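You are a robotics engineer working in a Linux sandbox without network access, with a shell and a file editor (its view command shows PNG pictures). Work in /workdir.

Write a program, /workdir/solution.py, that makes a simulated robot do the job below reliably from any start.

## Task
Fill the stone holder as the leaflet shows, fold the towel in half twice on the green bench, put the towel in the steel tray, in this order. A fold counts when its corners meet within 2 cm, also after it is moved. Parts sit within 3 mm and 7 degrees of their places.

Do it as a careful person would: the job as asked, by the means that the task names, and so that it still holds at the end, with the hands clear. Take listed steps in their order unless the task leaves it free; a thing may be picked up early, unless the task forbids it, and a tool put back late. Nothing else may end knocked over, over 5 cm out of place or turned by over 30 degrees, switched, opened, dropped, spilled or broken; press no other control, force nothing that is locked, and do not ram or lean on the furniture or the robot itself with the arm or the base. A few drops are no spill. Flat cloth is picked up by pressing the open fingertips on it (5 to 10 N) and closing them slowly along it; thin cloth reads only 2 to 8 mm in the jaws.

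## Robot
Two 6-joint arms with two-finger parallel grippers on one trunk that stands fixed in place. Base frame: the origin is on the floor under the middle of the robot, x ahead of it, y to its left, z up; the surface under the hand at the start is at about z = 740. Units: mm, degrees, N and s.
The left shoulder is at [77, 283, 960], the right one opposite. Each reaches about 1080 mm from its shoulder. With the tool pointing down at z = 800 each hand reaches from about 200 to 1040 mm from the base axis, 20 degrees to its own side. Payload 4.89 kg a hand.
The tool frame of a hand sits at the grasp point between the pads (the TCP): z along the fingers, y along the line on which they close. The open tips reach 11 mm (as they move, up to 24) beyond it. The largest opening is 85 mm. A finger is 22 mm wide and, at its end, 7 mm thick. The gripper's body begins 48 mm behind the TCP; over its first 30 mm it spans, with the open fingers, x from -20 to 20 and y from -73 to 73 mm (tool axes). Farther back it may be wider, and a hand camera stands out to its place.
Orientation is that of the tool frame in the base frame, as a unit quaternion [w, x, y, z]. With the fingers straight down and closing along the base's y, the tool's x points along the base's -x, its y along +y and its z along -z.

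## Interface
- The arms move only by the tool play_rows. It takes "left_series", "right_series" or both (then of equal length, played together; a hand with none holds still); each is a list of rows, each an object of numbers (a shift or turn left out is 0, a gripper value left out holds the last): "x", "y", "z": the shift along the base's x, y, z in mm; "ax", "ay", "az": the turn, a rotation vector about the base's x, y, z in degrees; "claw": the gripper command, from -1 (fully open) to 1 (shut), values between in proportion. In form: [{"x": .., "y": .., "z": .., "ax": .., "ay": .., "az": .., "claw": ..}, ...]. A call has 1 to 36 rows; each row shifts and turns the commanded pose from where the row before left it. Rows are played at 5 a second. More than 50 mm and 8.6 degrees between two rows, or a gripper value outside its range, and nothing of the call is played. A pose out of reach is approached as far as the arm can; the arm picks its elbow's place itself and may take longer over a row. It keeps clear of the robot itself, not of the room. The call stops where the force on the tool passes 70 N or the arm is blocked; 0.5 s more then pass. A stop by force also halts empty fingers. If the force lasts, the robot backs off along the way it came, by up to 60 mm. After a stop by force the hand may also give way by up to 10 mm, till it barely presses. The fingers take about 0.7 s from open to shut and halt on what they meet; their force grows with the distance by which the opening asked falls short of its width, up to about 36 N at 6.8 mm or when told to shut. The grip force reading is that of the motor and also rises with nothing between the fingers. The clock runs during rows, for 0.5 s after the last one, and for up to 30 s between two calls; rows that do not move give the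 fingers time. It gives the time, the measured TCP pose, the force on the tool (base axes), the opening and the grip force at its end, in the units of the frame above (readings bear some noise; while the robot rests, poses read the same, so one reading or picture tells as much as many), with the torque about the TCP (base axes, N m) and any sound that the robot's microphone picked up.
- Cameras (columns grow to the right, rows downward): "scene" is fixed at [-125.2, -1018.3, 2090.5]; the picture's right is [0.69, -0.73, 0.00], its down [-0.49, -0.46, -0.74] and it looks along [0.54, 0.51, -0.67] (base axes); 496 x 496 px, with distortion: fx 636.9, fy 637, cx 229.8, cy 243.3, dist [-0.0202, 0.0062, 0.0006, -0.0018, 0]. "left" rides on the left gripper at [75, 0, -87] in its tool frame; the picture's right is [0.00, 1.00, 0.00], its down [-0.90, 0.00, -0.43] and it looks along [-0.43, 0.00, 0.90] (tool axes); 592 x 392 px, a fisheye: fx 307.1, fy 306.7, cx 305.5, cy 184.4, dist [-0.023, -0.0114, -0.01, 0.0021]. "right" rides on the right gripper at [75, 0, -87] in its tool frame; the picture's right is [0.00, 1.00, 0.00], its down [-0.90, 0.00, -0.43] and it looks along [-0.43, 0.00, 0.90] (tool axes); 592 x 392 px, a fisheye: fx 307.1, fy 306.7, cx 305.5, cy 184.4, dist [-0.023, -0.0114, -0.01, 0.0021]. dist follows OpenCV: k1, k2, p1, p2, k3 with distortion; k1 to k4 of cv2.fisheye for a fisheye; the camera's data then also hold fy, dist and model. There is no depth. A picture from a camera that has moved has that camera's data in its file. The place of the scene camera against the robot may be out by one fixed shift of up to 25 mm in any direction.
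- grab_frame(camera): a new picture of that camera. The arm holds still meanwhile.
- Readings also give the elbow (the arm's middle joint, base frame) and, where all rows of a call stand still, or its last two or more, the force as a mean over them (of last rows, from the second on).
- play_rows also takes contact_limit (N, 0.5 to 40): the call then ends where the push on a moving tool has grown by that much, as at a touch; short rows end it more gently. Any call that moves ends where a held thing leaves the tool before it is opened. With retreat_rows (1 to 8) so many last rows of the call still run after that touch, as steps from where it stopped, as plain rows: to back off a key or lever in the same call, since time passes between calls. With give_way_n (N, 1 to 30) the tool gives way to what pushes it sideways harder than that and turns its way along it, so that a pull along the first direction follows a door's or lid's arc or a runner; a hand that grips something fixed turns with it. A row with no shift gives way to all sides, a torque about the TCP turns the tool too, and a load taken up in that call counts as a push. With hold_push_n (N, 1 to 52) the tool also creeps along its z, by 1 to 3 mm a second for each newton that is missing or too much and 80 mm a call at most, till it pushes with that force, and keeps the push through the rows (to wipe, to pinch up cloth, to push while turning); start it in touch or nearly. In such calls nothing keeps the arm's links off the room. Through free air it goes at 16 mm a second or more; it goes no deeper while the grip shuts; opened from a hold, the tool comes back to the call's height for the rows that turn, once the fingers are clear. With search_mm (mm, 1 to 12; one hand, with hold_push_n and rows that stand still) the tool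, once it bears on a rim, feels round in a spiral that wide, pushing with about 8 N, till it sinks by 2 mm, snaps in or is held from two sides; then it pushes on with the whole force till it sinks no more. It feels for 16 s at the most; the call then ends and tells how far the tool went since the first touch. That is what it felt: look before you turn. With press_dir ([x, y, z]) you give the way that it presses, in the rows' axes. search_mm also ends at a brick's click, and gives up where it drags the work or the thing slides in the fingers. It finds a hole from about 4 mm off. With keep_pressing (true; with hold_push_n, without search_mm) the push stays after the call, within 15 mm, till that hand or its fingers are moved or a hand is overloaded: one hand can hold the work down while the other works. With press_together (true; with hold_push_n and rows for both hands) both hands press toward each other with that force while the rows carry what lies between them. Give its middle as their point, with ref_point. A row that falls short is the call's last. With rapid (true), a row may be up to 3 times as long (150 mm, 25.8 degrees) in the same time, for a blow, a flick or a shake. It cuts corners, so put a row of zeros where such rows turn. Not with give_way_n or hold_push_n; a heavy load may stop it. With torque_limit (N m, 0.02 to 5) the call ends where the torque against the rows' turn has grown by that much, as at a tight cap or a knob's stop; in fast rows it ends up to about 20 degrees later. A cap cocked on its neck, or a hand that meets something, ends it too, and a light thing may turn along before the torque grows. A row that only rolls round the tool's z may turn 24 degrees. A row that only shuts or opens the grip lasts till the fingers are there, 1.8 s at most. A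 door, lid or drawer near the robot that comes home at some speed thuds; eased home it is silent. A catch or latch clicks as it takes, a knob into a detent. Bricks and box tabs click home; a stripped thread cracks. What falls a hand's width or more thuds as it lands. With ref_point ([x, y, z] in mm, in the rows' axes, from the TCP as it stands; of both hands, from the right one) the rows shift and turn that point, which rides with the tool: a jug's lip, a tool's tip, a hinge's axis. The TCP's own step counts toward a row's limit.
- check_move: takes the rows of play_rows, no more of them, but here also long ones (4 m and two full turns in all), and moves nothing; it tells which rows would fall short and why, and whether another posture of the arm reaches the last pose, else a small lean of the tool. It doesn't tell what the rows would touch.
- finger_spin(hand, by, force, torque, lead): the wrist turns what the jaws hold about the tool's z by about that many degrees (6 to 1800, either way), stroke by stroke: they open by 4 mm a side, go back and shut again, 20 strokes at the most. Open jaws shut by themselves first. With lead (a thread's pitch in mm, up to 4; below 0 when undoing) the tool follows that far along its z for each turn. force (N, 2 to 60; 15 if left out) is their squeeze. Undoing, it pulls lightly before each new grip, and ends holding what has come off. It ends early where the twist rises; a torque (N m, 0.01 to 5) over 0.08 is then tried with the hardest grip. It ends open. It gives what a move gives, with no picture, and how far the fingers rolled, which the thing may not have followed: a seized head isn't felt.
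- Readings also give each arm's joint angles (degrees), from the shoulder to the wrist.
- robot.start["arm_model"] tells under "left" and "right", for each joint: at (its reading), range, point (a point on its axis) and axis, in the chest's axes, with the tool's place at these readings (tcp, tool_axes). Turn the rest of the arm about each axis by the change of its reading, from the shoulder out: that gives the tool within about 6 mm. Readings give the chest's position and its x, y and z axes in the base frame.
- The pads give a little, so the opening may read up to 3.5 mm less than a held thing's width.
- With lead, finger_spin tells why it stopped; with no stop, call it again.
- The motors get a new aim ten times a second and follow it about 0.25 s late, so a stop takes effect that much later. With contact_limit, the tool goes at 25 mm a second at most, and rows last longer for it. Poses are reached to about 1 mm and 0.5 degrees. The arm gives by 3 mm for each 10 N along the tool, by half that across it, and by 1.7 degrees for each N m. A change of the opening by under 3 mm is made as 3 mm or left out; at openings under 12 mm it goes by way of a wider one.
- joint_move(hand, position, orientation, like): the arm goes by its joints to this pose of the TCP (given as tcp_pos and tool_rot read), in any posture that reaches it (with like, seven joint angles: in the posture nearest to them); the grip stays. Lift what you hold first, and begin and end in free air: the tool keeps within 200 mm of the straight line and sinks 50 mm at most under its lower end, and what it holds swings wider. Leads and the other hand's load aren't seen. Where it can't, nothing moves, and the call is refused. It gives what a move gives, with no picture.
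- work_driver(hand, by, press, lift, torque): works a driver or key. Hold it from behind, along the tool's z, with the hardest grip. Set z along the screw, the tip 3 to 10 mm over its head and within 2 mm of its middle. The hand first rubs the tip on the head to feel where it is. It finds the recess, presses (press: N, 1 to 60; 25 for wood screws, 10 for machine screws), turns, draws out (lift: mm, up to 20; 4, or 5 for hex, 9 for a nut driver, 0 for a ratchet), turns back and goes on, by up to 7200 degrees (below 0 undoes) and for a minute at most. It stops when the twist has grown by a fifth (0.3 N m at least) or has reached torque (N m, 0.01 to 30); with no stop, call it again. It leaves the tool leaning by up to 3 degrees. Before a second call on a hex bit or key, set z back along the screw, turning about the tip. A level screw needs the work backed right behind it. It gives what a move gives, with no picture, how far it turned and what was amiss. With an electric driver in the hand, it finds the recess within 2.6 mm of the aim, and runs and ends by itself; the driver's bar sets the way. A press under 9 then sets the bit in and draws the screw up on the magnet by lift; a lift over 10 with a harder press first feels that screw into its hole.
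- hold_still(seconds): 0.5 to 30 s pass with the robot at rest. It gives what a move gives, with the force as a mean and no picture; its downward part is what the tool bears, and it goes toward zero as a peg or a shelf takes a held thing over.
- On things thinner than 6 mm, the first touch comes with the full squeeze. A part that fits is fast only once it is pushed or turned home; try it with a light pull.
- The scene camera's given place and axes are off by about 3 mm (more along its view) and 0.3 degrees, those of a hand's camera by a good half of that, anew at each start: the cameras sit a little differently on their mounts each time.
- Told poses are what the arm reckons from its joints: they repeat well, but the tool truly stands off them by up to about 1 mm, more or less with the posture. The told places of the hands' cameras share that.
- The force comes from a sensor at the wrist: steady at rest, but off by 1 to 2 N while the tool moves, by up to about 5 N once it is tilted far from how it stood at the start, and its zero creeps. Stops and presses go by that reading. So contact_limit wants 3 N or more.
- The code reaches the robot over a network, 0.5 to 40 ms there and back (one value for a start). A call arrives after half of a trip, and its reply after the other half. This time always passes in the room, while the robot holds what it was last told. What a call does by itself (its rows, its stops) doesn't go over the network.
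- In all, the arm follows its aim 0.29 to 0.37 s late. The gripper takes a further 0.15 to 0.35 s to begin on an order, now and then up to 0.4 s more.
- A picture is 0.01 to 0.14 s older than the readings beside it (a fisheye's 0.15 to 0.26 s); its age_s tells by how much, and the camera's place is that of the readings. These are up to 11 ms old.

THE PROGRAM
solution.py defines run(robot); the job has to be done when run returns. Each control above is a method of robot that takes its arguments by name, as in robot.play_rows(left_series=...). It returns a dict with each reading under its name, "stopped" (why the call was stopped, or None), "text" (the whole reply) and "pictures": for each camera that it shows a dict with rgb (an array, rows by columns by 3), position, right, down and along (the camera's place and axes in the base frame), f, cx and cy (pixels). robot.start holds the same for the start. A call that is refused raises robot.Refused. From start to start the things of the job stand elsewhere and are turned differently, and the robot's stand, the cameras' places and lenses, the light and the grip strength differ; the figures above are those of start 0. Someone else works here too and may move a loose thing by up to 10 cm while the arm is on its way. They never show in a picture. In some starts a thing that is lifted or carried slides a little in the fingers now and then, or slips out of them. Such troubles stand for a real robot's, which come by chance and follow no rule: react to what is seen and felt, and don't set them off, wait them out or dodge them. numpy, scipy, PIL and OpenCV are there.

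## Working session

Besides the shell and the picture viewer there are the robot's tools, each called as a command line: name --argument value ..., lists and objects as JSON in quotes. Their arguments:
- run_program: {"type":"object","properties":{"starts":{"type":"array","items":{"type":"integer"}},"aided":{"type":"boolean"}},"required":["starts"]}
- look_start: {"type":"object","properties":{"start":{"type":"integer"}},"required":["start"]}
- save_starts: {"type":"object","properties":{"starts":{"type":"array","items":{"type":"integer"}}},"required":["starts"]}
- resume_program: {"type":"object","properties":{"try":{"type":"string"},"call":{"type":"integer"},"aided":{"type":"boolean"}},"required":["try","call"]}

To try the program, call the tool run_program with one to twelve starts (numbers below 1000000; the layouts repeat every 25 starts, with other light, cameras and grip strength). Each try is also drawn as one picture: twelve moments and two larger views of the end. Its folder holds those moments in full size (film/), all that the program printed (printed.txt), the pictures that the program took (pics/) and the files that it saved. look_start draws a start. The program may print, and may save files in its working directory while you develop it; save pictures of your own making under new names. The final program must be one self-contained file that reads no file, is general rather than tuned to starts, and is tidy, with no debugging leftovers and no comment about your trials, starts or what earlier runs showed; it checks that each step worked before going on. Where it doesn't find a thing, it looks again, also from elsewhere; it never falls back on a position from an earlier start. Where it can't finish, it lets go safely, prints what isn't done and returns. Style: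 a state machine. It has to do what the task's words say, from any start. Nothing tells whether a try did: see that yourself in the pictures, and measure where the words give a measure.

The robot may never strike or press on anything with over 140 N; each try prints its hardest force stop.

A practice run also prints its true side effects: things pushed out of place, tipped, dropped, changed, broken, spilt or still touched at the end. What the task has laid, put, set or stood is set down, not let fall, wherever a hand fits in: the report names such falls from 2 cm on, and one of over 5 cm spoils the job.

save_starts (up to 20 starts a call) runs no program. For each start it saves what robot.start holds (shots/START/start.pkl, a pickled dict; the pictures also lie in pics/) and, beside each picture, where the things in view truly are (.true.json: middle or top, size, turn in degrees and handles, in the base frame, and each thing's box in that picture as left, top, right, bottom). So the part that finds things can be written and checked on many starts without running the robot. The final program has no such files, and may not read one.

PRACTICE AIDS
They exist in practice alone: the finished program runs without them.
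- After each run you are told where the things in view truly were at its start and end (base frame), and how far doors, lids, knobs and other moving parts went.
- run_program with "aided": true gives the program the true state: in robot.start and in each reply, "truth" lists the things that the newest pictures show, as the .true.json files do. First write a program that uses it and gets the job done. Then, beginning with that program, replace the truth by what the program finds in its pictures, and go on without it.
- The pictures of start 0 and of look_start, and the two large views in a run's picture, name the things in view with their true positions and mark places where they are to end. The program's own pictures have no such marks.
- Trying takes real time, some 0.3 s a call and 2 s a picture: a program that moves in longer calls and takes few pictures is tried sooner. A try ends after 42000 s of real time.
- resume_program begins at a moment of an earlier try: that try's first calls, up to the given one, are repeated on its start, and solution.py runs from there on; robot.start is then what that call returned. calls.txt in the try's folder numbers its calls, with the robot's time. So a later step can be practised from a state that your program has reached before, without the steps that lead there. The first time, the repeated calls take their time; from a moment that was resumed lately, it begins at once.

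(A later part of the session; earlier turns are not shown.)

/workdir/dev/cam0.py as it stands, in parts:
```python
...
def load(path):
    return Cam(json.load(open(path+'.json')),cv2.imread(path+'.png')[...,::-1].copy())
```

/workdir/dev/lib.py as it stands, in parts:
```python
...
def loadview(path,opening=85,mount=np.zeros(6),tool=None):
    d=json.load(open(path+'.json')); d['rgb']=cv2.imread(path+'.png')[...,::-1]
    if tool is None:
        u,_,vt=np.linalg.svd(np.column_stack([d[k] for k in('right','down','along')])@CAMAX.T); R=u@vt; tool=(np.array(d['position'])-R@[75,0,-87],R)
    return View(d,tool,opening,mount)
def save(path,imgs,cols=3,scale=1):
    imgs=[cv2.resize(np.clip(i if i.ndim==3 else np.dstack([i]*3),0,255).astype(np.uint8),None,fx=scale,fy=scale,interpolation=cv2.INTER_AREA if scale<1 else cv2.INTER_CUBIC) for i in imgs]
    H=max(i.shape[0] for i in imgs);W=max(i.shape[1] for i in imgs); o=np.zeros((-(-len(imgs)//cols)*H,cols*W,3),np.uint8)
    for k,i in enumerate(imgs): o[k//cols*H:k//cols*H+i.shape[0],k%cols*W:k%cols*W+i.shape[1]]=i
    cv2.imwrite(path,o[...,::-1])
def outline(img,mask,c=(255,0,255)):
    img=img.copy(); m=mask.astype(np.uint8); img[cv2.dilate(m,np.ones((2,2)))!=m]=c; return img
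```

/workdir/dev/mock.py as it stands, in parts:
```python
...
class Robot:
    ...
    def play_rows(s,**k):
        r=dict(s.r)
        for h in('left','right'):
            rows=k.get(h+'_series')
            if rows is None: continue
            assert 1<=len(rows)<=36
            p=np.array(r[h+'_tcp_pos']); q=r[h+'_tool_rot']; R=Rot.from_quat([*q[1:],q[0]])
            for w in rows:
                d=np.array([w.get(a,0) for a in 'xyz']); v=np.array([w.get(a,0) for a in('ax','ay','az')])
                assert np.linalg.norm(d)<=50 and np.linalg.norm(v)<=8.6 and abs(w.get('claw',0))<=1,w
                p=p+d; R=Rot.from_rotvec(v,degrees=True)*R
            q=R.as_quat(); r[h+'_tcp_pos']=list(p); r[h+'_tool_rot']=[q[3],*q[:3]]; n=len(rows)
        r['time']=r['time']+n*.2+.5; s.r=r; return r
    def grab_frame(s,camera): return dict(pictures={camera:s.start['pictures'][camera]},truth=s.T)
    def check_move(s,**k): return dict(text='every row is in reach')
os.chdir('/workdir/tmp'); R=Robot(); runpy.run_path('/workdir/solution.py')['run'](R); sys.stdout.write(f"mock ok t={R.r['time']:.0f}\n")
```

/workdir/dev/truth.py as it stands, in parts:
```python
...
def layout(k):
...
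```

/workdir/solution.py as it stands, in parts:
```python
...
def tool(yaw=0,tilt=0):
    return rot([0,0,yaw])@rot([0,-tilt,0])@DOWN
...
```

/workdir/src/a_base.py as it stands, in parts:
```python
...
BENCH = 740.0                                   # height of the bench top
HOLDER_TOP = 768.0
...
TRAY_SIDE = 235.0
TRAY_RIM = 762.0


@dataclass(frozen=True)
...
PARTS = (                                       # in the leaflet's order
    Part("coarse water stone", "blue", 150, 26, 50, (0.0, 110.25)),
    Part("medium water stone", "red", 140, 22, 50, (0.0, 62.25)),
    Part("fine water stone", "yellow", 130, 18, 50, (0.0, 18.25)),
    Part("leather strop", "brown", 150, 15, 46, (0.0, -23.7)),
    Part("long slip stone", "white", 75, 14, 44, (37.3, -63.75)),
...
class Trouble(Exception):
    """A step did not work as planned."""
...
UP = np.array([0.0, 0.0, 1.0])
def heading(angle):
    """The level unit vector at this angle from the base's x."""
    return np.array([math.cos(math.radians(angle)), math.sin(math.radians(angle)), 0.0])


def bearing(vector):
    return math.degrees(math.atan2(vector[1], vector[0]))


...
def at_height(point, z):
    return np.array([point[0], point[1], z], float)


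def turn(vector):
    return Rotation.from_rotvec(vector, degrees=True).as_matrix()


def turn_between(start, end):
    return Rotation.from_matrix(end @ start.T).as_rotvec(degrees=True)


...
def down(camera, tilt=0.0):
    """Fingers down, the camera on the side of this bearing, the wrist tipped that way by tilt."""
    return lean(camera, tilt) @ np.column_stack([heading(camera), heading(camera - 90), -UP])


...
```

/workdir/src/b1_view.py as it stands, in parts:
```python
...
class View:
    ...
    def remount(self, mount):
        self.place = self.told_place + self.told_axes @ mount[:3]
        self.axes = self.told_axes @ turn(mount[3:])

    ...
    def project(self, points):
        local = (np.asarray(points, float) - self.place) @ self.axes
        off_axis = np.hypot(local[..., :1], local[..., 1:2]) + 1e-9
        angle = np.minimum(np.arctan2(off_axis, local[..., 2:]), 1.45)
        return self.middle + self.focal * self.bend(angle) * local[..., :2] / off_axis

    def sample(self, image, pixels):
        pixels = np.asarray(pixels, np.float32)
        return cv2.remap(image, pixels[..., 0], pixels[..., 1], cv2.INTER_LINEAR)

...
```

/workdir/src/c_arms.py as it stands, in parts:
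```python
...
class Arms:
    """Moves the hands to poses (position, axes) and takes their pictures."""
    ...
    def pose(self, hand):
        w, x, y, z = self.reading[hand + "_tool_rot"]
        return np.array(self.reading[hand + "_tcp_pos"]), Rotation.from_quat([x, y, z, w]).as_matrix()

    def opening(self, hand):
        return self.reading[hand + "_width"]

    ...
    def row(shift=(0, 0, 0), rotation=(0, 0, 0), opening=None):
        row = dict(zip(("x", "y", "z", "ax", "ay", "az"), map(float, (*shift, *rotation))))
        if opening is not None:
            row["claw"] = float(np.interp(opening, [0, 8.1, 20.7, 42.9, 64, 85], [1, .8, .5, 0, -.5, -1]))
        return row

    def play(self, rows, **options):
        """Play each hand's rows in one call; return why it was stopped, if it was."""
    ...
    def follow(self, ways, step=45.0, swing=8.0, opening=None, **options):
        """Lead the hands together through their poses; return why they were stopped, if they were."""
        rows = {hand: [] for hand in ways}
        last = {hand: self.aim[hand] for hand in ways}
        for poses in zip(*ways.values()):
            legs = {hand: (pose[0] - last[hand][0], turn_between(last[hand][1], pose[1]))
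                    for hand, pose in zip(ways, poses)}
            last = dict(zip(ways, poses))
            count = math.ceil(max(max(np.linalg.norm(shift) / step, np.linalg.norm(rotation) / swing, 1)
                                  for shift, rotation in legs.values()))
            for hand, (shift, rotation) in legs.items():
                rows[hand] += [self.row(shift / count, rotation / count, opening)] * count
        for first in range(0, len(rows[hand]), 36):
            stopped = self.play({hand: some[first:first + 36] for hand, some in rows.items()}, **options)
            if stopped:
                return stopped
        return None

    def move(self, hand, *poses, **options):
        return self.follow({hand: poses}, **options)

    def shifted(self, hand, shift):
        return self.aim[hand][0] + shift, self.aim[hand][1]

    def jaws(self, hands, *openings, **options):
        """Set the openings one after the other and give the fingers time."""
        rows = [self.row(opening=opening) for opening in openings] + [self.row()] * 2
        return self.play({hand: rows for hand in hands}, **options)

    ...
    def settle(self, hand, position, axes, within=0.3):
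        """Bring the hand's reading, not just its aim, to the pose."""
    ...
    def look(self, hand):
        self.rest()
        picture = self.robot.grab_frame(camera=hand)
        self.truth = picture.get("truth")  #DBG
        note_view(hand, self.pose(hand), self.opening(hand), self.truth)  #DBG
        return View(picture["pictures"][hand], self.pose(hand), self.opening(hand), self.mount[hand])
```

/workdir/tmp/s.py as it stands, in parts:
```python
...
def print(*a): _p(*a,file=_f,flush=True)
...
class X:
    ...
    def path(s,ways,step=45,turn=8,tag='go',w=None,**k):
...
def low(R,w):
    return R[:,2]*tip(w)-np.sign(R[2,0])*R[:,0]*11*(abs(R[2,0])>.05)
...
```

View /workdir/tmp/s.png

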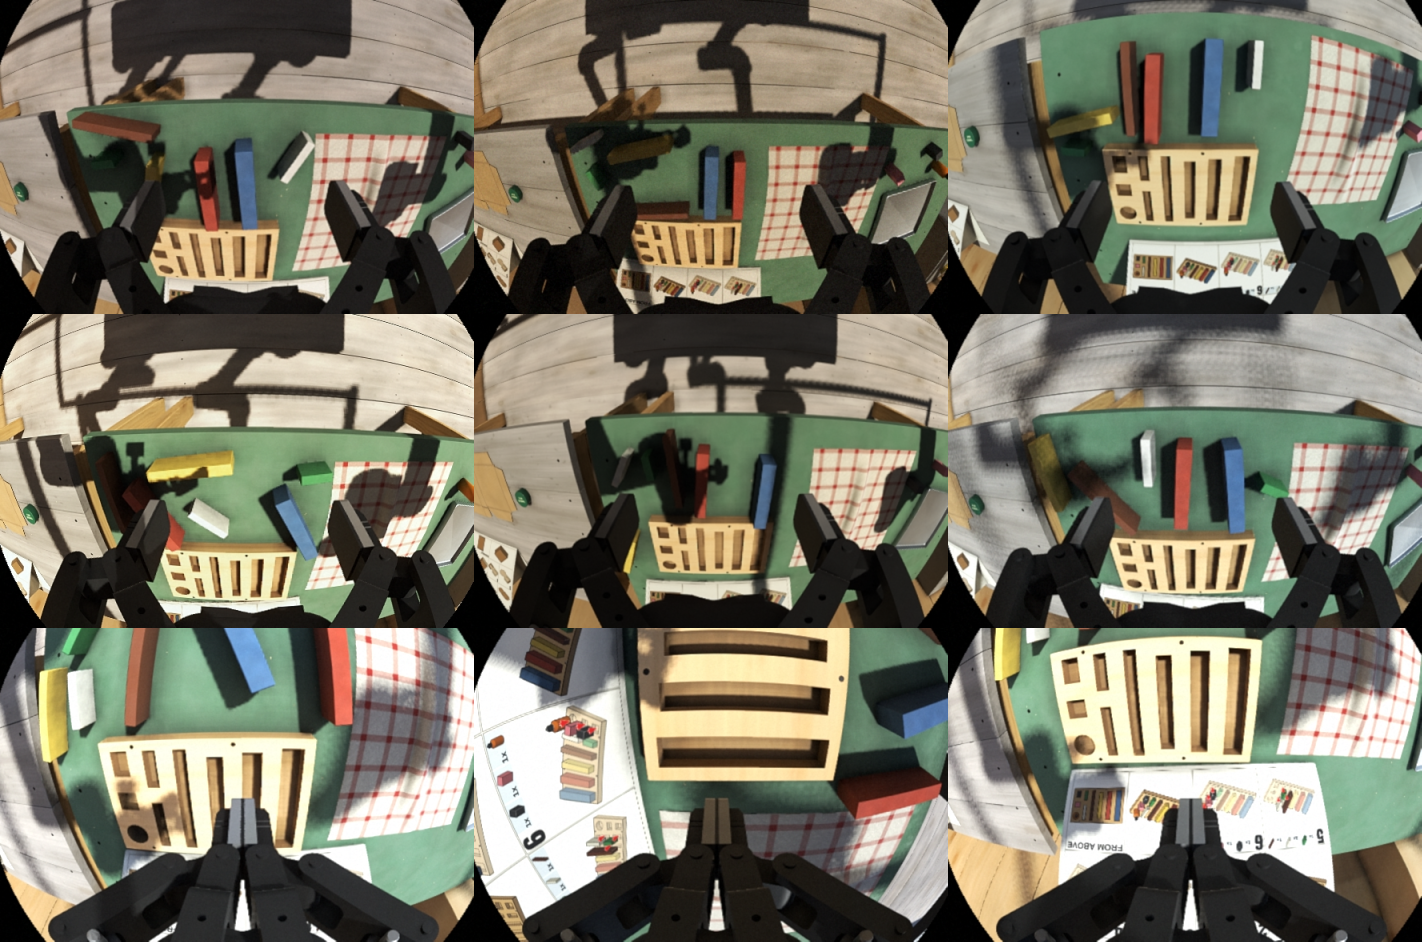

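```bash
cd /workdir; cat > src/b2_fit.py <<'E'
class Plan:
    """A level grid over a stretch of the bench, on which pictures are laid together."""

    CELL = 2.0

    def __init__(self, low, high):
        steps = [np.arange(a, b, self.CELL) for a, b in zip(low[:2], high[:2])]
        self.xy = np.stack(np.meshgrid(*steps, indexing="ij"), -1)

    def drape(self, view, image, z):
        """A one-channel image as it lies at height z, and where that is in sight."""
        pixels = view.project(np.dstack([self.xy, np.full(self.xy.shape[:2], z)]))
        return view.sample(image, pixels), view.sample(view.free.astype(np.float32), pixels) > 0.99

    def match(self, layer, stencil, radius, angles):
        """Where a stencil, given in a thing's own axes, fits best: score, x, y and turn."""
        steps = np.arange(-(radius // self.CELL), radius // self.CELL + 1) * self.CELL
        x, y = np.meshgrid(steps, steps, indexing="ij")
        best = (-np.inf,)
        for angle in angles:
            c, s, _ = heading(angle)
            kernel = stencil(c * x + s * y, c * y - s * x).astype(np.float32)
            score = cv2.filter2D(layer.astype(np.float32), -1, kernel, borderType=cv2.BORDER_CONSTANT)
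            cell = np.unravel_index(score.argmax(), score.shape)
            best = max(best, (float(score[cell]), *self.xy[cell], float(angle)))
        return best


def inside(u, v, length, width):
    """How far points lie inside a rectangle about the origin."""
    return np.minimum(length / 2 - np.abs(u), width / 2 - np.abs(v))


def line(start, end, spacing=5.0, margin=2.5):
    """Points along an edge, each with the edge's direction."""
    start, end = np.asarray(start, float), np.asarray(end, float)
    length = np.linalg.norm(end - start)
    way = (end - start) / length
    steps = np.linspace(margin, length - margin, max(3, round(length / spacing)))
    return np.stack([start + steps[:, None] * way, np.tile(way, (len(steps), 1))], 1)


def rectangle(length, width, z=0.0, **options):
    corners = np.array([[-1, -1, 0], [1, -1, 0], [1, 1, 0], [-1, 1, 0]]) * [length / 2, width / 2, 0] + z * UP
    return np.vstack([line(corners[k - 1], corners[k], **options) for k in range(4)])


def circle(diameter, z=0.0, count=24):
    angles = np.arange(count) * 360 / count
    return np.array([[heading(a) * diameter / 2 + z * UP, heading(a + 90)] for a in angles])


def placed(edges, position, axes):
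    return edges @ axes.T + [position, np.zeros(3)]


def snap(view, edges, reach, bright_left=False):
    """Seek each edge point's counterpart in the picture, up to reach pixels across the edge.

    Returns which points are in sight, which were found, their pixels and the edges' normals.
    """
    pixels = view.project(edges[:, 0])
    along = view.project(edges[:, 0] + edges[:, 1]) - pixels
    along /= np.linalg.norm(along, axis=1, keepdims=True) + 1e-9
    normal = along[:, ::-1] * [1, -1]
    steps = np.arange(-reach - 3, reach + 3.1, 0.5)
    across = pixels[:, None] + steps[:, None] * normal[:, None]
    profile = np.mean([view.sample(view.rgb, across + k * along[:, None]) for k in range(-2, 3)], 0)
    slope = 2 * gaussian_filter1d(profile, 1.6, axis=1, order=1)
    strength = slope[..., 0] if bright_left else np.linalg.norm(slope, axis=2)
    level = gaussian_filter1d(profile.max(2), 4, axis=1) + 25
    peaks = (strength >= np.roll(strength, 1, 1)) & (strength > np.roll(strength, -1, 1)) & (np.abs(steps) <= reach)
    contrast = peaks * strength / level
    each = np.arange(len(edges))
    best = (np.minimum(contrast, 0.12) * (1 - 0.4 * np.abs(steps) / reach) + 0.05 * contrast).argmax(1)
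    best = np.clip(best, 1, len(steps) - 2)
    before, at, after = (strength[each, best + k] for k in (-1, 0, 1))
    offset = steps[best] + 0.25 * (after - before) / np.maximum(2 * at - before - after, 1e-6)
    in_sight = (view.sample(view.free.astype(np.float32), across[:, [4, len(steps) // 2, -5]]) > 0.99).all(1)
    found = in_sight & (contrast[each, best] > 0.025)
    return in_sight, found, pixels + offset[:, None] * normal, normal


def fit_edges(views, model, guess, spread, reaches, bright_left=False):
    """Fit a model's parameters, known to about spread, to the edges in the pictures.

    model(view, start, now) gives the edges that the view shows at start, as they lie now.
    Returns the parameters and, for each view, the misses in pixels of the points in sight.
    """
    guess, spread = np.array(guess, float), np.array(spread, float)
    start = guess
    for reach in reaches:
        marks = [snap(view, model(view, start, start), reach, bright_left) for view in views]

        def misses(now, start=start, marks=marks):
            return [((view.project(model(view, start, now)[:, 0]) - pixels) * normal).sum(1)
                    for view, (_, _, pixels, normal) in zip(views, marks)]

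        def cost(steps, scale=max(0.4, reach / 4)):
            miss = np.concatenate([m[mark[1]] for m, mark in zip(misses(guess + steps * spread), marks)])
            return np.r_[np.sign(miss) * np.sqrt(np.log1p((miss / scale) ** 2)), steps]

        start = guess + spread * least_squares(cost, (start - guess) / spread, max_nfev=12).x
    return start, [np.where(found, np.abs(miss), np.inf)[in_sight]
                   for miss, (in_sight, found, _, _) in zip(misses(start), marks)]


def agreement(misses, within=1.0):
    """The share of edge points that the pictures bear out."""
    misses = np.concatenate(misses)
    return np.sum(misses < within) / max(len(misses), 12)


# ---------------------------------------------------------------- the holder

def holder_face(u, v):
    """Which points, in the holder's axes, belong to its top face."""
    face = inside(u, v, *HOLDER_SIZE) > 0
    for part in PARTS:
        a, b = u - part.pocket[0], v - part.pocket[1]
        depth = part.width / 2 - np.hypot(a, b) if part.round else inside(a, b, part.length, part.width)
        face &= depth < -POCKET_PLAY / 2
    return face


def holder_edges():
    """The rims of the top face, each running with the face on its left."""
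    rims = [rectangle(*HOLDER_SIZE)]
    for part in PARTS:
        length, width = part.length + POCKET_PLAY, part.width + POCKET_PLAY
        rim = circle(width) if part.round else rectangle(length, width, spacing=4)
        rims.append(rim * [[1], [-1]] + [[*part.pocket, 0], [0, 0, 0]])
    return np.vstack(rims)


def relief(image):
    return cv2.GaussianBlur(image, (0, 0), 0.8) - cv2.GaussianBlur(image, (0, 0), 3)


def find_holder(views, low, high):
    """The holder's x, y and turn, by the pattern of its pockets; None if it is not there."""
    plan = Plan(low, high)
    total, count = 0.0, 0
    for view in views:
        light, seen = plan.drape(view, np.log(view.rgb[..., 0] + 10), HOLDER_TOP)
        total, count = total + np.tanh(relief(light) / 0.1) * seen, count + seen

    def stencil(u, v):
        pattern = relief(holder_face(u, v).astype(np.float32))
        return pattern / np.abs(pattern).sum()

    score, *place = plan.match(total / np.maximum(count, 1), stencil, 180, range(-12, 13, 2))
    log("holder", score, place)  #DBG
    return np.array(place) if score > 0.3 else None


def measure_holder(views, holder):
    """Refine the holder's place together with the camera's mount; also returns their agreement."""
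    rims = holder_edges()

    def model(view, _, now):
        view.remount(now[4:10])
        edges = placed(rims, at_height(now, now[3]), turn(now[2] * UP))
        swell = now[10] * np.linalg.norm(edges[:, 0] - view.place, axis=1, keepdims=True) / view.focal[0]
        edges[:, 0] += swell * np.cross(edges[:, 1], UP)
        return edges

    guess = np.r_[holder, HOLDER_TOP, np.zeros(7)]
    spread = [5, 5, 2, 0.5, 1.5, 1.5, 3, 0.3, 0.3, 0.3, 0.5]
    fitted, misses = fit_edges(views, model, guess, spread, (7, 5, 3, 2, 1.5), bright_left=True)
    log("measured", fitted, [round(agreement([m], .6), 2) for m in misses])  #DBG
    return fitted[:4], fitted[4:10], min(agreement([some]) for some in misses)
E
cat > tmp/t1.py <<'E'
exec(open('/workdir/dev/lib.py').read())
import time
np.set_printoptions(precision=2,suppress=True,linewidth=200)
def log(*a): print(*a)
for k in range(0,25,2):
    v=loadview(f'shots/{k}/pics/000_right'); b=layout(k)['green bench']['top']; t=time.time()
    print(k,b[0]-40,b[1]-342,end=' '); h=find_holder([v],(700,-600),(1100,50))
for S in (['003','021','042'],['007','024','081'],['010','028','084'],['003','007','010','013','017','021','024','028','031','035','039','042','081','084']):
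    V=[loadview(f'runs/005_start2/pics/{n}_right',0) for n in S]; t=time.time()
    h=find_holder(V[:1],(700,-600),(1100,50)); measure_holder(V,h); print(time.time()-t)
E
python3 tmp/t1.py
```

```text
0 945.0 -262.0 holder 0.5129363536834717 [np.float64(942.0), np.float64(-266.0), 0.0]
2 895.0 -312.0 holder 0.42077532410621643 [np.float64(894.0), np.float64(-314.0), 0.0]
4 895.0 -362.0 holder 0.2689249813556671 [np.float64(892.0), np.float64(-364.0), 0.0]
6 945.0 -212.0 holder 0.10057572275400162 [np.float64(776.0), np.float64(-156.0), 0.0]
8 895.0 -362.0 holder 0.5747368931770325 [np.float64(892.0), np.float64(-364.0), 0.0]
10 895.0 -262.0 holder 0.29749923944473267 [np.float64(890.0), np.float64(-262.0), 0.0]
12 895.0 -262.0 holder 0.43855902552604675 [np.float64(892.0), np.float64(-266.0), 0.0]
14 895.0 -212.0 holder 0.17850631475448608 [np.float64(892.0), np.float64(-214.0), 0.0]
16 945.0 -312.0 holder 0.1398632526397705 [np.float64(944.0), np.float64(-312.0), 0.0]
18 895.0 -362.0 holder 0.4089384377002716 [np.float64(892.0), np.float64(-364.0), 0.0]
20 895.0 -312.0 holder 0.5156270861625671 [np.float64(896.0), np.float64(-312.0), 0.0]
22 895.0 -362.0 holder 0.22782768309116364 [np.float64(892.0), np.float64(-364.0), 0.0]
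24 945.0 -312.0 holder 0.22409065067768097 [np.float64(942.0), np.float64(-312.0), 0.0]
holder 0.3298272490501404 [np.float64(894.0), np.float64(-314.0), 0.0]
measured [ 894.37 -311.22    0.    767.43    1.52    0.22    4.53   -0.01    0.04    0.06    0.45] [np.float64(0.91), np.float64(0.99), np.float64(0.99)]
0.3517286777496338
holder 0.5413318276405334 [np.float64(892.0), np.float64(-314.0), 0.0]
measured [ 893.5  -311.44   -0.51  768.07    1.74   -0.33    3.56   -0.04   -0.12    0.48    0.46] [np.float64(0.99), np.float64(1.0), np.float64(0.97)]
0.33233165740966797
holder 0.4712509512901306 [np.float64(894.0), np.float64(-314.0), 0.0]
measured [ 894.34 -311.26   -0.24  768.83    0.86    0.9     3.16    0.02    0.04    0.28    0.4 ] [np.float64(0.89), np.float64(1.0), np.float64(0.92)]
0.3815898895263672
holder 0.3298272490501404 [np.float64(894.0), np.float64(-314.0), 0.0]
measured [ 894.71 -311.36    0.04  767.8     0.76   -0.03    4.03   -0.11    0.16    0.02    0.4 ] [np.float64(0.91), np.float64(0.98), np.float64(0.77), np.float64(0.86), np.float64(0.88), np.float64(0.99), np.float64(0.99), np.float64(1.0), np.float64(0.98), np.float64(1.0), np.float64(0.97), np.float64(0.94), np.float64(0.72), np.float64(0.8)]
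1.3826103210449219
```

```bash
cd /workdir
cat > dev/hooks.py <<'E'
import pickle as _pickle
_f=open('log.txt','w'); _V=[]; TAG=['']
def _s(a):
    if isinstance(a,dict): return ' '.join(f'{k}:{_s(v)}' for k,v in a.items())
    if isinstance(a,(list,tuple,np.ndarray)): return '['+' '.join(_s(v) for v in a)+']'
    if isinstance(a,(float,np.floating)): return f'{a:.2f}'.rstrip('0').rstrip('.')
    return str(a)
def log(*a): _f.write(' '.join(_s(v) for v in a)+'\n'); _f.flush()
def note_view(hand,tool,opening,truth,mount=None):
    _V.append(dict(hand=hand,tool=(tool[0].tolist(),tool[1].tolist()),opening=opening,truth=truth,tag=TAG[0],mount=None if mount is None else list(map(float,mount))))
    log('VIEW',len(_V)-1,hand,TAG[0]); _pickle.dump(_V,open('views.pkl','wb'))
E
cat > dev/build.py <<'E'
import sys,glob,re
final='--final' in sys.argv
S=[open(f).read() for f in sorted(glob.glob('/workdir/src/[a-z]*.py'))]
t='\n\n\n'.join(s.strip('\n') for s in S)+'\n'
if final: t=''.join(l for l in t.splitlines(True) if not l.rstrip().endswith('#DBG'))
else:
    t+='\n'+open('/workdir/dev/hooks.py').read()
    for f in sys.argv[1:]: t+='\n'+open(f).read()
open('/workdir/solution.py','w').write(t); print(len(t.splitlines()),'lines')
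E
python3 - <<'E'
import re
p='/workdir/src/c_arms.py'; s=open(p).read()
s=s.replace('''note_view(hand, self.pose(hand), self.opening(hand), self.truth)''','''note_view(hand, self.pose(hand), self.opening(hand), self.truth, self.mount[hand])''')
s=s.replace('''    def shifted(self, hand, shift):''','''    def way_to(self, hand, pose, height):
        """Up to the height, across and down; the wrist rolls by way of the robot's side."""
        (start, before), (end, after) = self.aim[hand], pose
        rise, drop = at_height(start, max(start[2], height)), at_height(end, max(end[2], height))
        first, last = bearing(before[:, 0]) % 360, bearing(after[:, 0]) % 360
        middle = turn(turn_between(before, after) / 2) @ before
        if abs(first - last) > 120:
            middle = down((first + last) / 2)
        return [(rise, before), ((rise + drop) / 2, middle), (drop, after), pose]

    def fly(self, hand, pose, height=CRUISE, **options):
        stopped = self.move(hand, *self.way_to(hand, pose, height), **options)
        if stopped:
            raise Trouble(f"the {hand} hand was stopped on its way: {stopped}")

    def shifted(self, hand, shift):''')
s=s.replace('''            count = math.ceil(max(max(np.linalg.norm(shift) / step, np.linalg.norm(rotation) / swing, 1)
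                                  for shift, rotation in legs.values()))
            for hand, (shift, rotation) in legs.items():
                rows[hand] += [self.row(shift / count, rotation / count, opening)] * count
''','''            count = math.ceil(max(max(np.linalg.norm(shift) / step, np.linalg.norm(rotation) / swing)
                                  for shift, rotation in legs.values()) - 1e-4)
            for hand, (shift, rotation) in legs.items():
                rows[hand] += [self.row(shift / count, rotation / count, opening) for _ in range(count)]
''')
open(p,'w').write(s)
p='/workdir/src/a_base.py'; s=open(p).read()
s=s.replace('''TRAY_RIM = 762.0
''','''TRAY_RIM = 762.0
CRUISE = 900.0                                  # an empty hand clears everything at this height
''')
open(p,'w').write(s)
E
cat > dev/exp_pp.py <<'E'
NAMES={'brown':'leather strop'}
def true_part(arms,part,T0={}):
    for t in arms.truth or []: T0[t['name']]=t
    t=T0.get(part.name); return np.array([t['centre'][0],t['centre'][1],(t['yaw']+90)%180]) if t else None
def look(arms,hand,tag): TAG[0]=tag; v=arms.look(hand); [true_part(arms,p) for p in PARTS[:1]]; return v
def overlap(part): return min(part.height-27,30)
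def grip_pose(part,xy,camera,foot=BENCH,tilt=15):
    axes=down(camera,tilt); tips=at_height(xy,foot+part.height-overlap(part))-heading(camera)*2
    return tips-24*axes[:,2],axes
def pick(arms,hand,part):
    p=true_part(arms,part); cam=max((p[2],p[2]+180),key=lambda c:-abs(c-180))
    if part.round: cam=180
    pos,axes=grip_pose(part,p,cam); arms.fly(hand,(pos+UP*100,axes),opening=part.width+16); look(arms,hand,'above '+part.colour)
    q=true_part(arms,part)
    if np.linalg.norm(q[:2]-p[:2])>2: log('MOVED',p,q); return pick(arms,hand,part)
    arms.move(hand,(pos+UP*40,axes)); st=arms.move(hand,(pos,axes),contact_limit=10); look(arms,hand,'astride '+part.colour)
    arms.jaws([hand],0); log('GRIP',part.colour,part.width,arms.opening(hand),arms.reading[hand+'_grip_force'])
    p0,R=arms.pose(hand); q=true_part(arms,part); P=at_height(q,BENCH); A=turn(UP*(cam-180))
    off=R.T@(P-p0); off[1]=0
    return off,down(180,15).T
def run(robot):
    arms=Arms(robot); arms.truth=robot.start['truth']; true_part(arms,PARTS[0])
    V=[]
    for x,y in((640,-180),(640,-440),(830,-440),(830,-180)):
        arms.fly('right',(np.array([x,y,1030.]),down(180,0 if x<700 else 6)),opening=85); V.append(look(arms,'right','survey'))
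    h=find_holder(V,(700,-650),(1150,100)); H=at_height(h,0); V=[]
    for d,cam,tilt in(((-20,0,930),180,15),((-45,40,900),100,25),((-45,0,870),180,5),((-45,-40,900),260,25),((-80,0,850),180,35)):
        arms.fly('right',(H+d,down(cam,tilt)),850,opening=85); V.append(look(arms,'right','calib'))
    h,arms.mount['right'],ok=measure_holder(V,h)
    arms.fly('right',(np.array([640,-400,1000.]),down(180)))
    for x,y in((640,300),(640,520),(830,520),(830,300),(800,80),(640,80)):
        arms.fly('left',(np.array([x,y,1030.]),down(180,0 if x<700 else 6)),opening=85); look(arms,'left','survey')
    arms.fly('left',(np.array([640,350,1000.]),down(180)))
    for part in PARTS:
        hand='right'
        if true_part(arms,part)[1]>100:
            arms.fly('right',(np.array([700,-480,950.]),down(180)))
            off,A=pick(arms,'left',part); pos,axes=grip_pose(part,h[:2]+[-220,110],180)
            arms.fly('left',(pos+UP*15,axes),pos[2]+75); arms.move('left',(pos-UP*3,axes),contact_limit=5); arms.jaws(['left'],part.width+16)
            arms.fly('left',(np.array([640,200,950.]),down(180))); look(arms,'left','relayed')
        off,A=pick(arms,hand,part)
        Rh=turn(UP*h[2]); P=at_height(h,0)+Rh@[*part.pocket,0]; axes=Rh@A.T
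        def at(z): return P+UP*z-axes@off,axes
        try: arms.fly(hand,at(815),at(815)[0][2])
        except Trouble as e: log('TROUBLE',e); look(arms,hand,'lost'); arms.jaws([hand],85); continue
        look(arms,hand,'carried '+part.colour)
        arms.move(hand,at(HOLDER_TOP+5),step=20); arms.settle(hand,*at(HOLDER_TOP+5)); look(arms,hand,'over '+part.colour)
        log('TRUE',[t for t in arms.truth if t['name']==part.name],P)
        st=arms.move(hand,arms.shifted(hand,-UP*32),contact_limit=8,step=3); z=(arms.pose(hand)[0]+arms.pose(hand)[1]@off)[2]
        log('INSERT',part.colour,z,st,arms.reading[hand+'_moment'])
        if z>760:
            arms.play({hand:[arms.row()]*4},hold_push_n=10,search_mm=3,press_dir=[0,0,-1]); log(arms.reading['text'][-400:]); z=(arms.pose(hand)[0]+arms.pose(hand)[1]@off)[2]; log('SEARCH',z)
        arms.jaws([hand],part.width+10); arms.move(hand,arms.shifted(hand,UP*90)); look(arms,hand,'seated '+part.colour)
        log('TRUE',[t for t in arms.truth if t['name']==part.name],P)
E
python3 - <<'E'
p='/workdir/dev/mock.py'; s=open(p).read()
s=s.replace("    def check_move","    def hold_still(s,seconds): return s.r\n    def check_move")
s=s.replace("r['time']=r['time']+n*.2+.5;","r['time']=r['time']+n*.2+.5; r['left_moment']=r['right_moment']=[0,0,0];")
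s=s.replace("k=6","k=int(sys.argv[1]) if len(sys.argv)>1 else 6")
s=s.replace("return dict(pictures={camera:s.start['pictures'][camera]},truth=s.T)","return dict(pictures={camera:s.start['pictures'][camera]},truth=s.T)")
open(p,'w').write(s)
E
python3 dev/build.py dev/exp_pp.py; timeout 60 python3 dev/mock.py 8; grep -c . tmp/log.txt; grep -v '^play\|^VIEW' tmp/log.txt | cut -c1-150 | head
```

```text
549 lines
mock ok t=211
235
holder 0.58 [892 -364 0]
measured [890.17 -362.69 -0.22 767.95 -0.12 0.33 -1.25 0.15 0.14 0.09 0.3] [1 0.99 0.99 0.99 1]
GRIP blue 26 85.1 0
TRUE [name:coarse water stone centre:[703 -232 765] size:[26 150 50] yaw:-106 tilt:0 foot_top_z:[740 790] box:[224 148 261 181]] [890.59 -252.44 0]
INSERT blue 741 None [0 0 0]
TRUE [name:coarse water stone centre:[703 -232 765] size:[26 150 50] yaw:-106 tilt:0 foot_top_z:[740 790] box:[224 148 261 181]] [890.59 -252.44 0]
GRIP red 22 85.1 0
TRUE [name:medium water stone centre:[682 -317 765] size:[22 140 50] yaw:-94 tilt:0 foot_top_z:[740 790] box:[238 133 284 157]] [890.41 -300.44 0]
INSERT red 741 None [0 0 0]
TRUE [name:medium water stone centre:[682 -317 765] size:[22 140 50] yaw:-94 tilt:0 foot_top_z:[740 790] box:[238 133 284 157]] [890.41 -300.44 0]
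```

run_program --starts '[0,13]' --aided true

```text
start 0: the program ran to its end; ended at 398 s after 336 calls; force stops 0; side effects: none; picture: runs/031_start0/film.png
truly, at the start (base frame, mm): coarse water stone middle [738.0, -145.0, 765.0], turned -81.0 degrees; medium water stone middle [739.0, -237.0, 765.0], turned -88.0 degrees; fine water stone middle [717.0, -300.0, 765.0], turned -88.0 degrees; leather strop middle [735.0, -377.0, 763.0], turned -94.0 degrees; long slip stone middle [784.0, -456.0, 762.0], turned -27.0 degrees; short slip stone middle [683.0, -439.0, 762.0], turned 120.0 degrees; rubbing stone middle [762.0, 380.0, 767.0], turned 61.0 degrees; polishing bar middle [672.0, 482.0, 770.0], turned -26.0 degrees; honing oil flask middle [808.0, 287.0, 790.0], turned -75.0 degrees; towel middle [855.0, 80.0, 742.0], its own corners [[678.0, 236.0, 741.0], [678.0, -76.0, 741.0], [1033.0, -75.0, 741.0], [1033.0, 236.0, 742.0]], 96% lying open; cloth tray top [972.0, 396.0, 744.0], turned -90.0 degrees; steel tray middle [972.0, 396.0, 751.0], turned -90.0 degrees
truly, at the end (base frame, mm): coarse water stone middle [944.0, -153.0, 773.0], turned -90.0 degrees; medium water stone middle [945.0, -200.0, 773.0], turned -90.0 degrees; fine water stone middle [945.0, -245.0, 773.0], turned -90.0 degrees; leather strop middle [944.0, -287.0, 771.0], turned -90.0 degrees; long slip stone middle [982.0, -327.0, 770.0], turned -90.0 degrees; short slip stone middle [895.0, -327.0, 770.0], turned 90.0 degrees; rubbing stone middle [888.0, -371.0, 775.0], turned 90.0 degrees; polishing bar middle [944.0, -371.0, 778.0], turned -91.0 degrees; honing oil flask middle [1002.0, -371.0, 798.0], turned -73.0 degrees; towel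 middle [855.0, 80.0, 742.0], its own corners [[678.0, 236.0, 741.0], [678.0, -76.0, 741.0], [1033.0, -75.0, 741.0], [1033.0, 236.0, 742.0]], 96% lying open; green bench top [985.0, 80.0, 740.0], turned -90.0 degrees; cloth tray top [972.0, 396.0, 744.0], turned -90.0 degrees; stone holder leaflet middle [1177.0, -227.0, 873.0], turned -88.0 degrees; steel tray middle [972.0, 396.0, 751.0], turned -90.0 degrees

start 13: the program ran to its end; ended at 404 s after 335 calls; force stops 0; side effects: none; picture: runs/031_start13/film.png
truly, at the start (base frame, mm): coarse water stone middle [699.0, -311.0, 765.0], turned -92.0 degrees; medium water stone middle [717.0, -401.0, 765.0], turned 86.0 degrees; fine water stone middle [754.0, -531.0, 765.0], turned -169.0 degrees; leather strop middle [700.0, -438.0, 763.0], turned -90.0 degrees; long slip stone middle [661.0, -244.0, 762.0], turned -91.0 degrees; short slip stone middle [805.0, -553.0, 762.0], turned -5.0 degrees; rubbing stone middle [675.0, 232.0, 767.0], turned 94.0 degrees; polishing bar middle [757.0, 185.0, 770.0], turned -51.0 degrees; honing oil flask middle [644.0, 493.0, 790.0], turned 13.0 degrees; towel middle [785.0, 11.0, 742.0], its own corners [[616.0, 175.0, 741.0], [601.0, -136.0, 741.0], [955.0, -152.0, 741.0], [970.0, 158.0, 742.0]], 97% lying open; green bench top [935.0, -20.0, 740.0], turned -90.0 degrees; cloth tray top [927.0, 337.0, 744.0], turned -84.0 degrees; steel tray middle [927.0, 337.0, 751.0], turned -84.0 degrees
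truly, at the end (base frame, mm): coarse water stone middle [895.0, -251.0, 773.0], turned -90.0 degrees; medium water stone middle [895.0, -299.0, 773.0], turned 90.0 degrees; fine water stone middle [894.0, -344.0, 773.0], turned -90.0 degrees; leather strop middle [895.0, -385.0, 771.0], turned -90.0 degrees; long slip stone middle [931.0, -425.0, 770.0], turned -90.0 degrees; short slip stone middle [845.0, -426.0, 770.0], turned -90.0 degrees; rubbing stone middle [836.0, -469.0, 775.0], turned 90.0 degrees; polishing bar middle [893.0, -470.0, 778.0], turned -90.0 degrees; honing oil flask middle [951.0, -471.0, 798.0], turned 14.0 degrees; towel middle [785.0, 11.0, 742.0], its own corners [[616.0, 175.0, 741.0], [601.0, -136.0, 741.0], [955.0, -152.0, 741.0], [970.0, 158.0, 742.0]], 97% lying open; green bench top [935.0, -20.0, 740.0], turned -90.0 degrees; cloth tray top [927.0, 337.0, 744.0], turned -84.0 degrees; stone holder leaflet middle [1155.0, -279.0, 873.0], turned -90.0 degrees; steel tray middle [927.0, 337.0, 751.0], turned -84.0 degrees
```

```bash
cd /workdir; grep -h 'measured\|INSERT\|SEARCH\|GRIP\|MOVED\|TROUBLE' runs/031*/log.txt | cut -c1-150; grep -A3 -B3 'over blue' runs/031_start0/log.txt | cut -c1-200; cat >> dev/lib.py <<'E'
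def views(run,mount=True):
    V=pickle.load(open(f'/workdir/runs/{run}/views.pkl','rb')); P=[p[:-4] for p in sorted(glob.glob(f'/workdir/runs/{run}/pics/*.png'),key=lambda p:int(os.path.basename(p).split('_')[0])) if not os.path.basename(p).startswith('000')]
    assert len(P)==len(V),(len(P),len(V)); T={}
    for v,p in zip(V,P):
        v['path']=p; T=dict(T); T.update({t['name']:t for t in v['truth'] or []}); v['T']=T
    return V
def getview(v,mount=None): return loadview(v['path'],v['opening'],np.array(v['mount'] if mount is None else mount),tuple(map(np.array,v['tool'])))
np.set_printoptions(precision=2,suppress=True,linewidth=200)
E
cat > tmp/t2.py <<'E'
exec(open('/workdir/dev/lib.py').read())
V=views('031_start13'); S=[v for v in V if v['tag'] in('survey','calib')]
save('tmp/s.png',[outline(getview(v).rgb,getview(v).free) for v in S],4,.7)
S=[v for v in V if v['tag'].split()[-1] in('blue','orange','pink') and v['hand']=='right']
save('tmp/s2.png',[outline(getview(v).rgb,getview(v).free) for v in S],5,.6)
E
python3 tmp/t2.py
```

```text
measured [945.16 -263.8 -0.15 767.22 0.34 -2.33 -1.55 -0.27 0.17 0.1 0.25] [0.97 0.97 0.98 0.99 0.86]
GRIP blue 26 26.1 35.7
INSERT blue 763.37 stopped in row 7 (right hand): the force on the tool changed by as much as was asked; the commanded pose now lies on the row's line
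stopped in row 4 (right hand): it sank and bears again, or is held from two sides; the commanded pose is now the measured one
SEARCH 747.71
GRIP red 22 21.9 35.9
INSERT red 747.91 stopped in row 11 (right hand): the force on the tool changed by as much as was asked; the commanded pose now lies on the row's line
GRIP yellow 18 18 35.8
INSERT yellow 747.79 stopped in row 11 (right hand): the force on the tool changed by as much as was asked; the commanded pose now lies on the row's l
GRIP brown 15 14.7 35.5
INSERT brown 747.82 stopped in row 11 (right hand): the force on the tool changed by as much as was asked; the commanded pose now lies on the row's li
GRIP white 14 14.1 35.7
INSERT white 747.82 stopped in row 11 (right hand): the force on the tool changed by as much as was asked; the commanded pose now lies on the row's li
GRIP green 16 15.9 36.1
INSERT green 747.8 stopped in row 11 (right hand): the force on the tool changed by as much as was asked; the commanded pose now lies on the row's lin
GRIP black 24 24 35
GRIP black 24 24 35.6
INSERT black 748 stopped in row 11 (right hand): the force on the tool changed by as much as was asked; the commanded pose now lies on the row's line,
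GRIP pink 28 27.9 35.9
GRIP pink 28 27.9 35.8
INSERT pink 748.1 stopped in row 11 (right hand): the force on the tool changed by as much as was asked; the commanded pose now lies on the row's line
GRIP orange 34 18.9 36.1
GRIP orange 34 18.9 36.1
INSERT orange 748.55 stopped in row 11 (right hand): the force on the tool changed by as much as was asked; the commanded pose now lies on the row's l
measured [894.41 -361.46 0.12 768.03 0.65 0.14 -0.66 -0.15 0.17 -0.26 0.31] [0.99 0.97 0.98 0.96 0.85]
GRIP blue 26 26.1 31.6
INSERT blue 747.99 stopped in row 11 (right hand): the force on the tool changed by as much as was asked; the commanded pose now lies on the row's lin
GRIP red 22 21.8 32.5
INSERT red 747.9 stopped in row 11 (right hand): the force on the tool changed by as much as was asked; the commanded pose now lies on the row's line,
GRIP yellow 18 17.9 31.6
INSERT yellow 748.2 stopped in row 11 (right hand): the force on the tool changed by as much as was asked; the commanded pose now lies on the row's li
GRIP brown 15 14.8 31.4
INSERT brown 747.9 stopped in row 11 (right hand): the force on the tool changed by as much as was asked; the commanded pose now lies on the row's lin
GRIP white 14 14 32.2
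INSERT white 748.12 stopped in row 11 (right hand): the force on the tool changed by as much as was asked; the commanded pose now lies on the row's li
GRIP green 16 16 32.1
INSERT green 748 stopped in row 11 (right hand): the force on the tool changed by as much as was asked; the commanded pose now lies on the row's line,
GRIP black 24 24.2 32.1
GRIP black 24 24.2 32
INSERT black 748.11 stopped in row 11 (right hand): the force on the tool changed by as much as was asked; the commanded pose now lies on the row's li
GRIP pink 28 28.1 31.8
GRIP pink 28 28.1 31.9
INSERT pink 748.1 stopped in row 11 (right hand): the force on the tool changed by as much as was asked; the commanded pose now lies on the row's line
GRIP orange 34 18.7 31.3
GRIP orange 34 18.7 32.1
INSERT orange 748.49 stopped in row 11 (right hand): the force on the tool changed by as much as was asked; the commanded pose now lies on the row's l
play right:[[942 -153.8 822.2] 26.1 [1 0.6 -4.3]] 1    70.7
play right:[[941.4 -153.3 822.9] 26.1 [1 0.8 -4.6]] 1    72.6
play right:[[941.6 -153.2 822.5] 26.1 [1.1 1 -4.1]] 1    74.4
VIEW 18 right over blue
TRUE [name:coarse water stone centre:[945 -153 798] size:[26 150 50] yaw:-91 tilt:0 foot_top_z:[773 823]] [945.44 -153.55 0]
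play right:[[941.4 -153.3 812.9] 26.1 [1.4 0.6 -4]] 11 contact_limit:8 stopped in row 7 (right hand): the force on the tool changed by as much as was asked; the   77.3
INSERT blue 763.37 stopped in row 7 (right hand): the force on the tool changed by as much as was asked; the commanded pose now lies on the row's line, as far along as the tool got [-0.07 0.23 -0.04]
```

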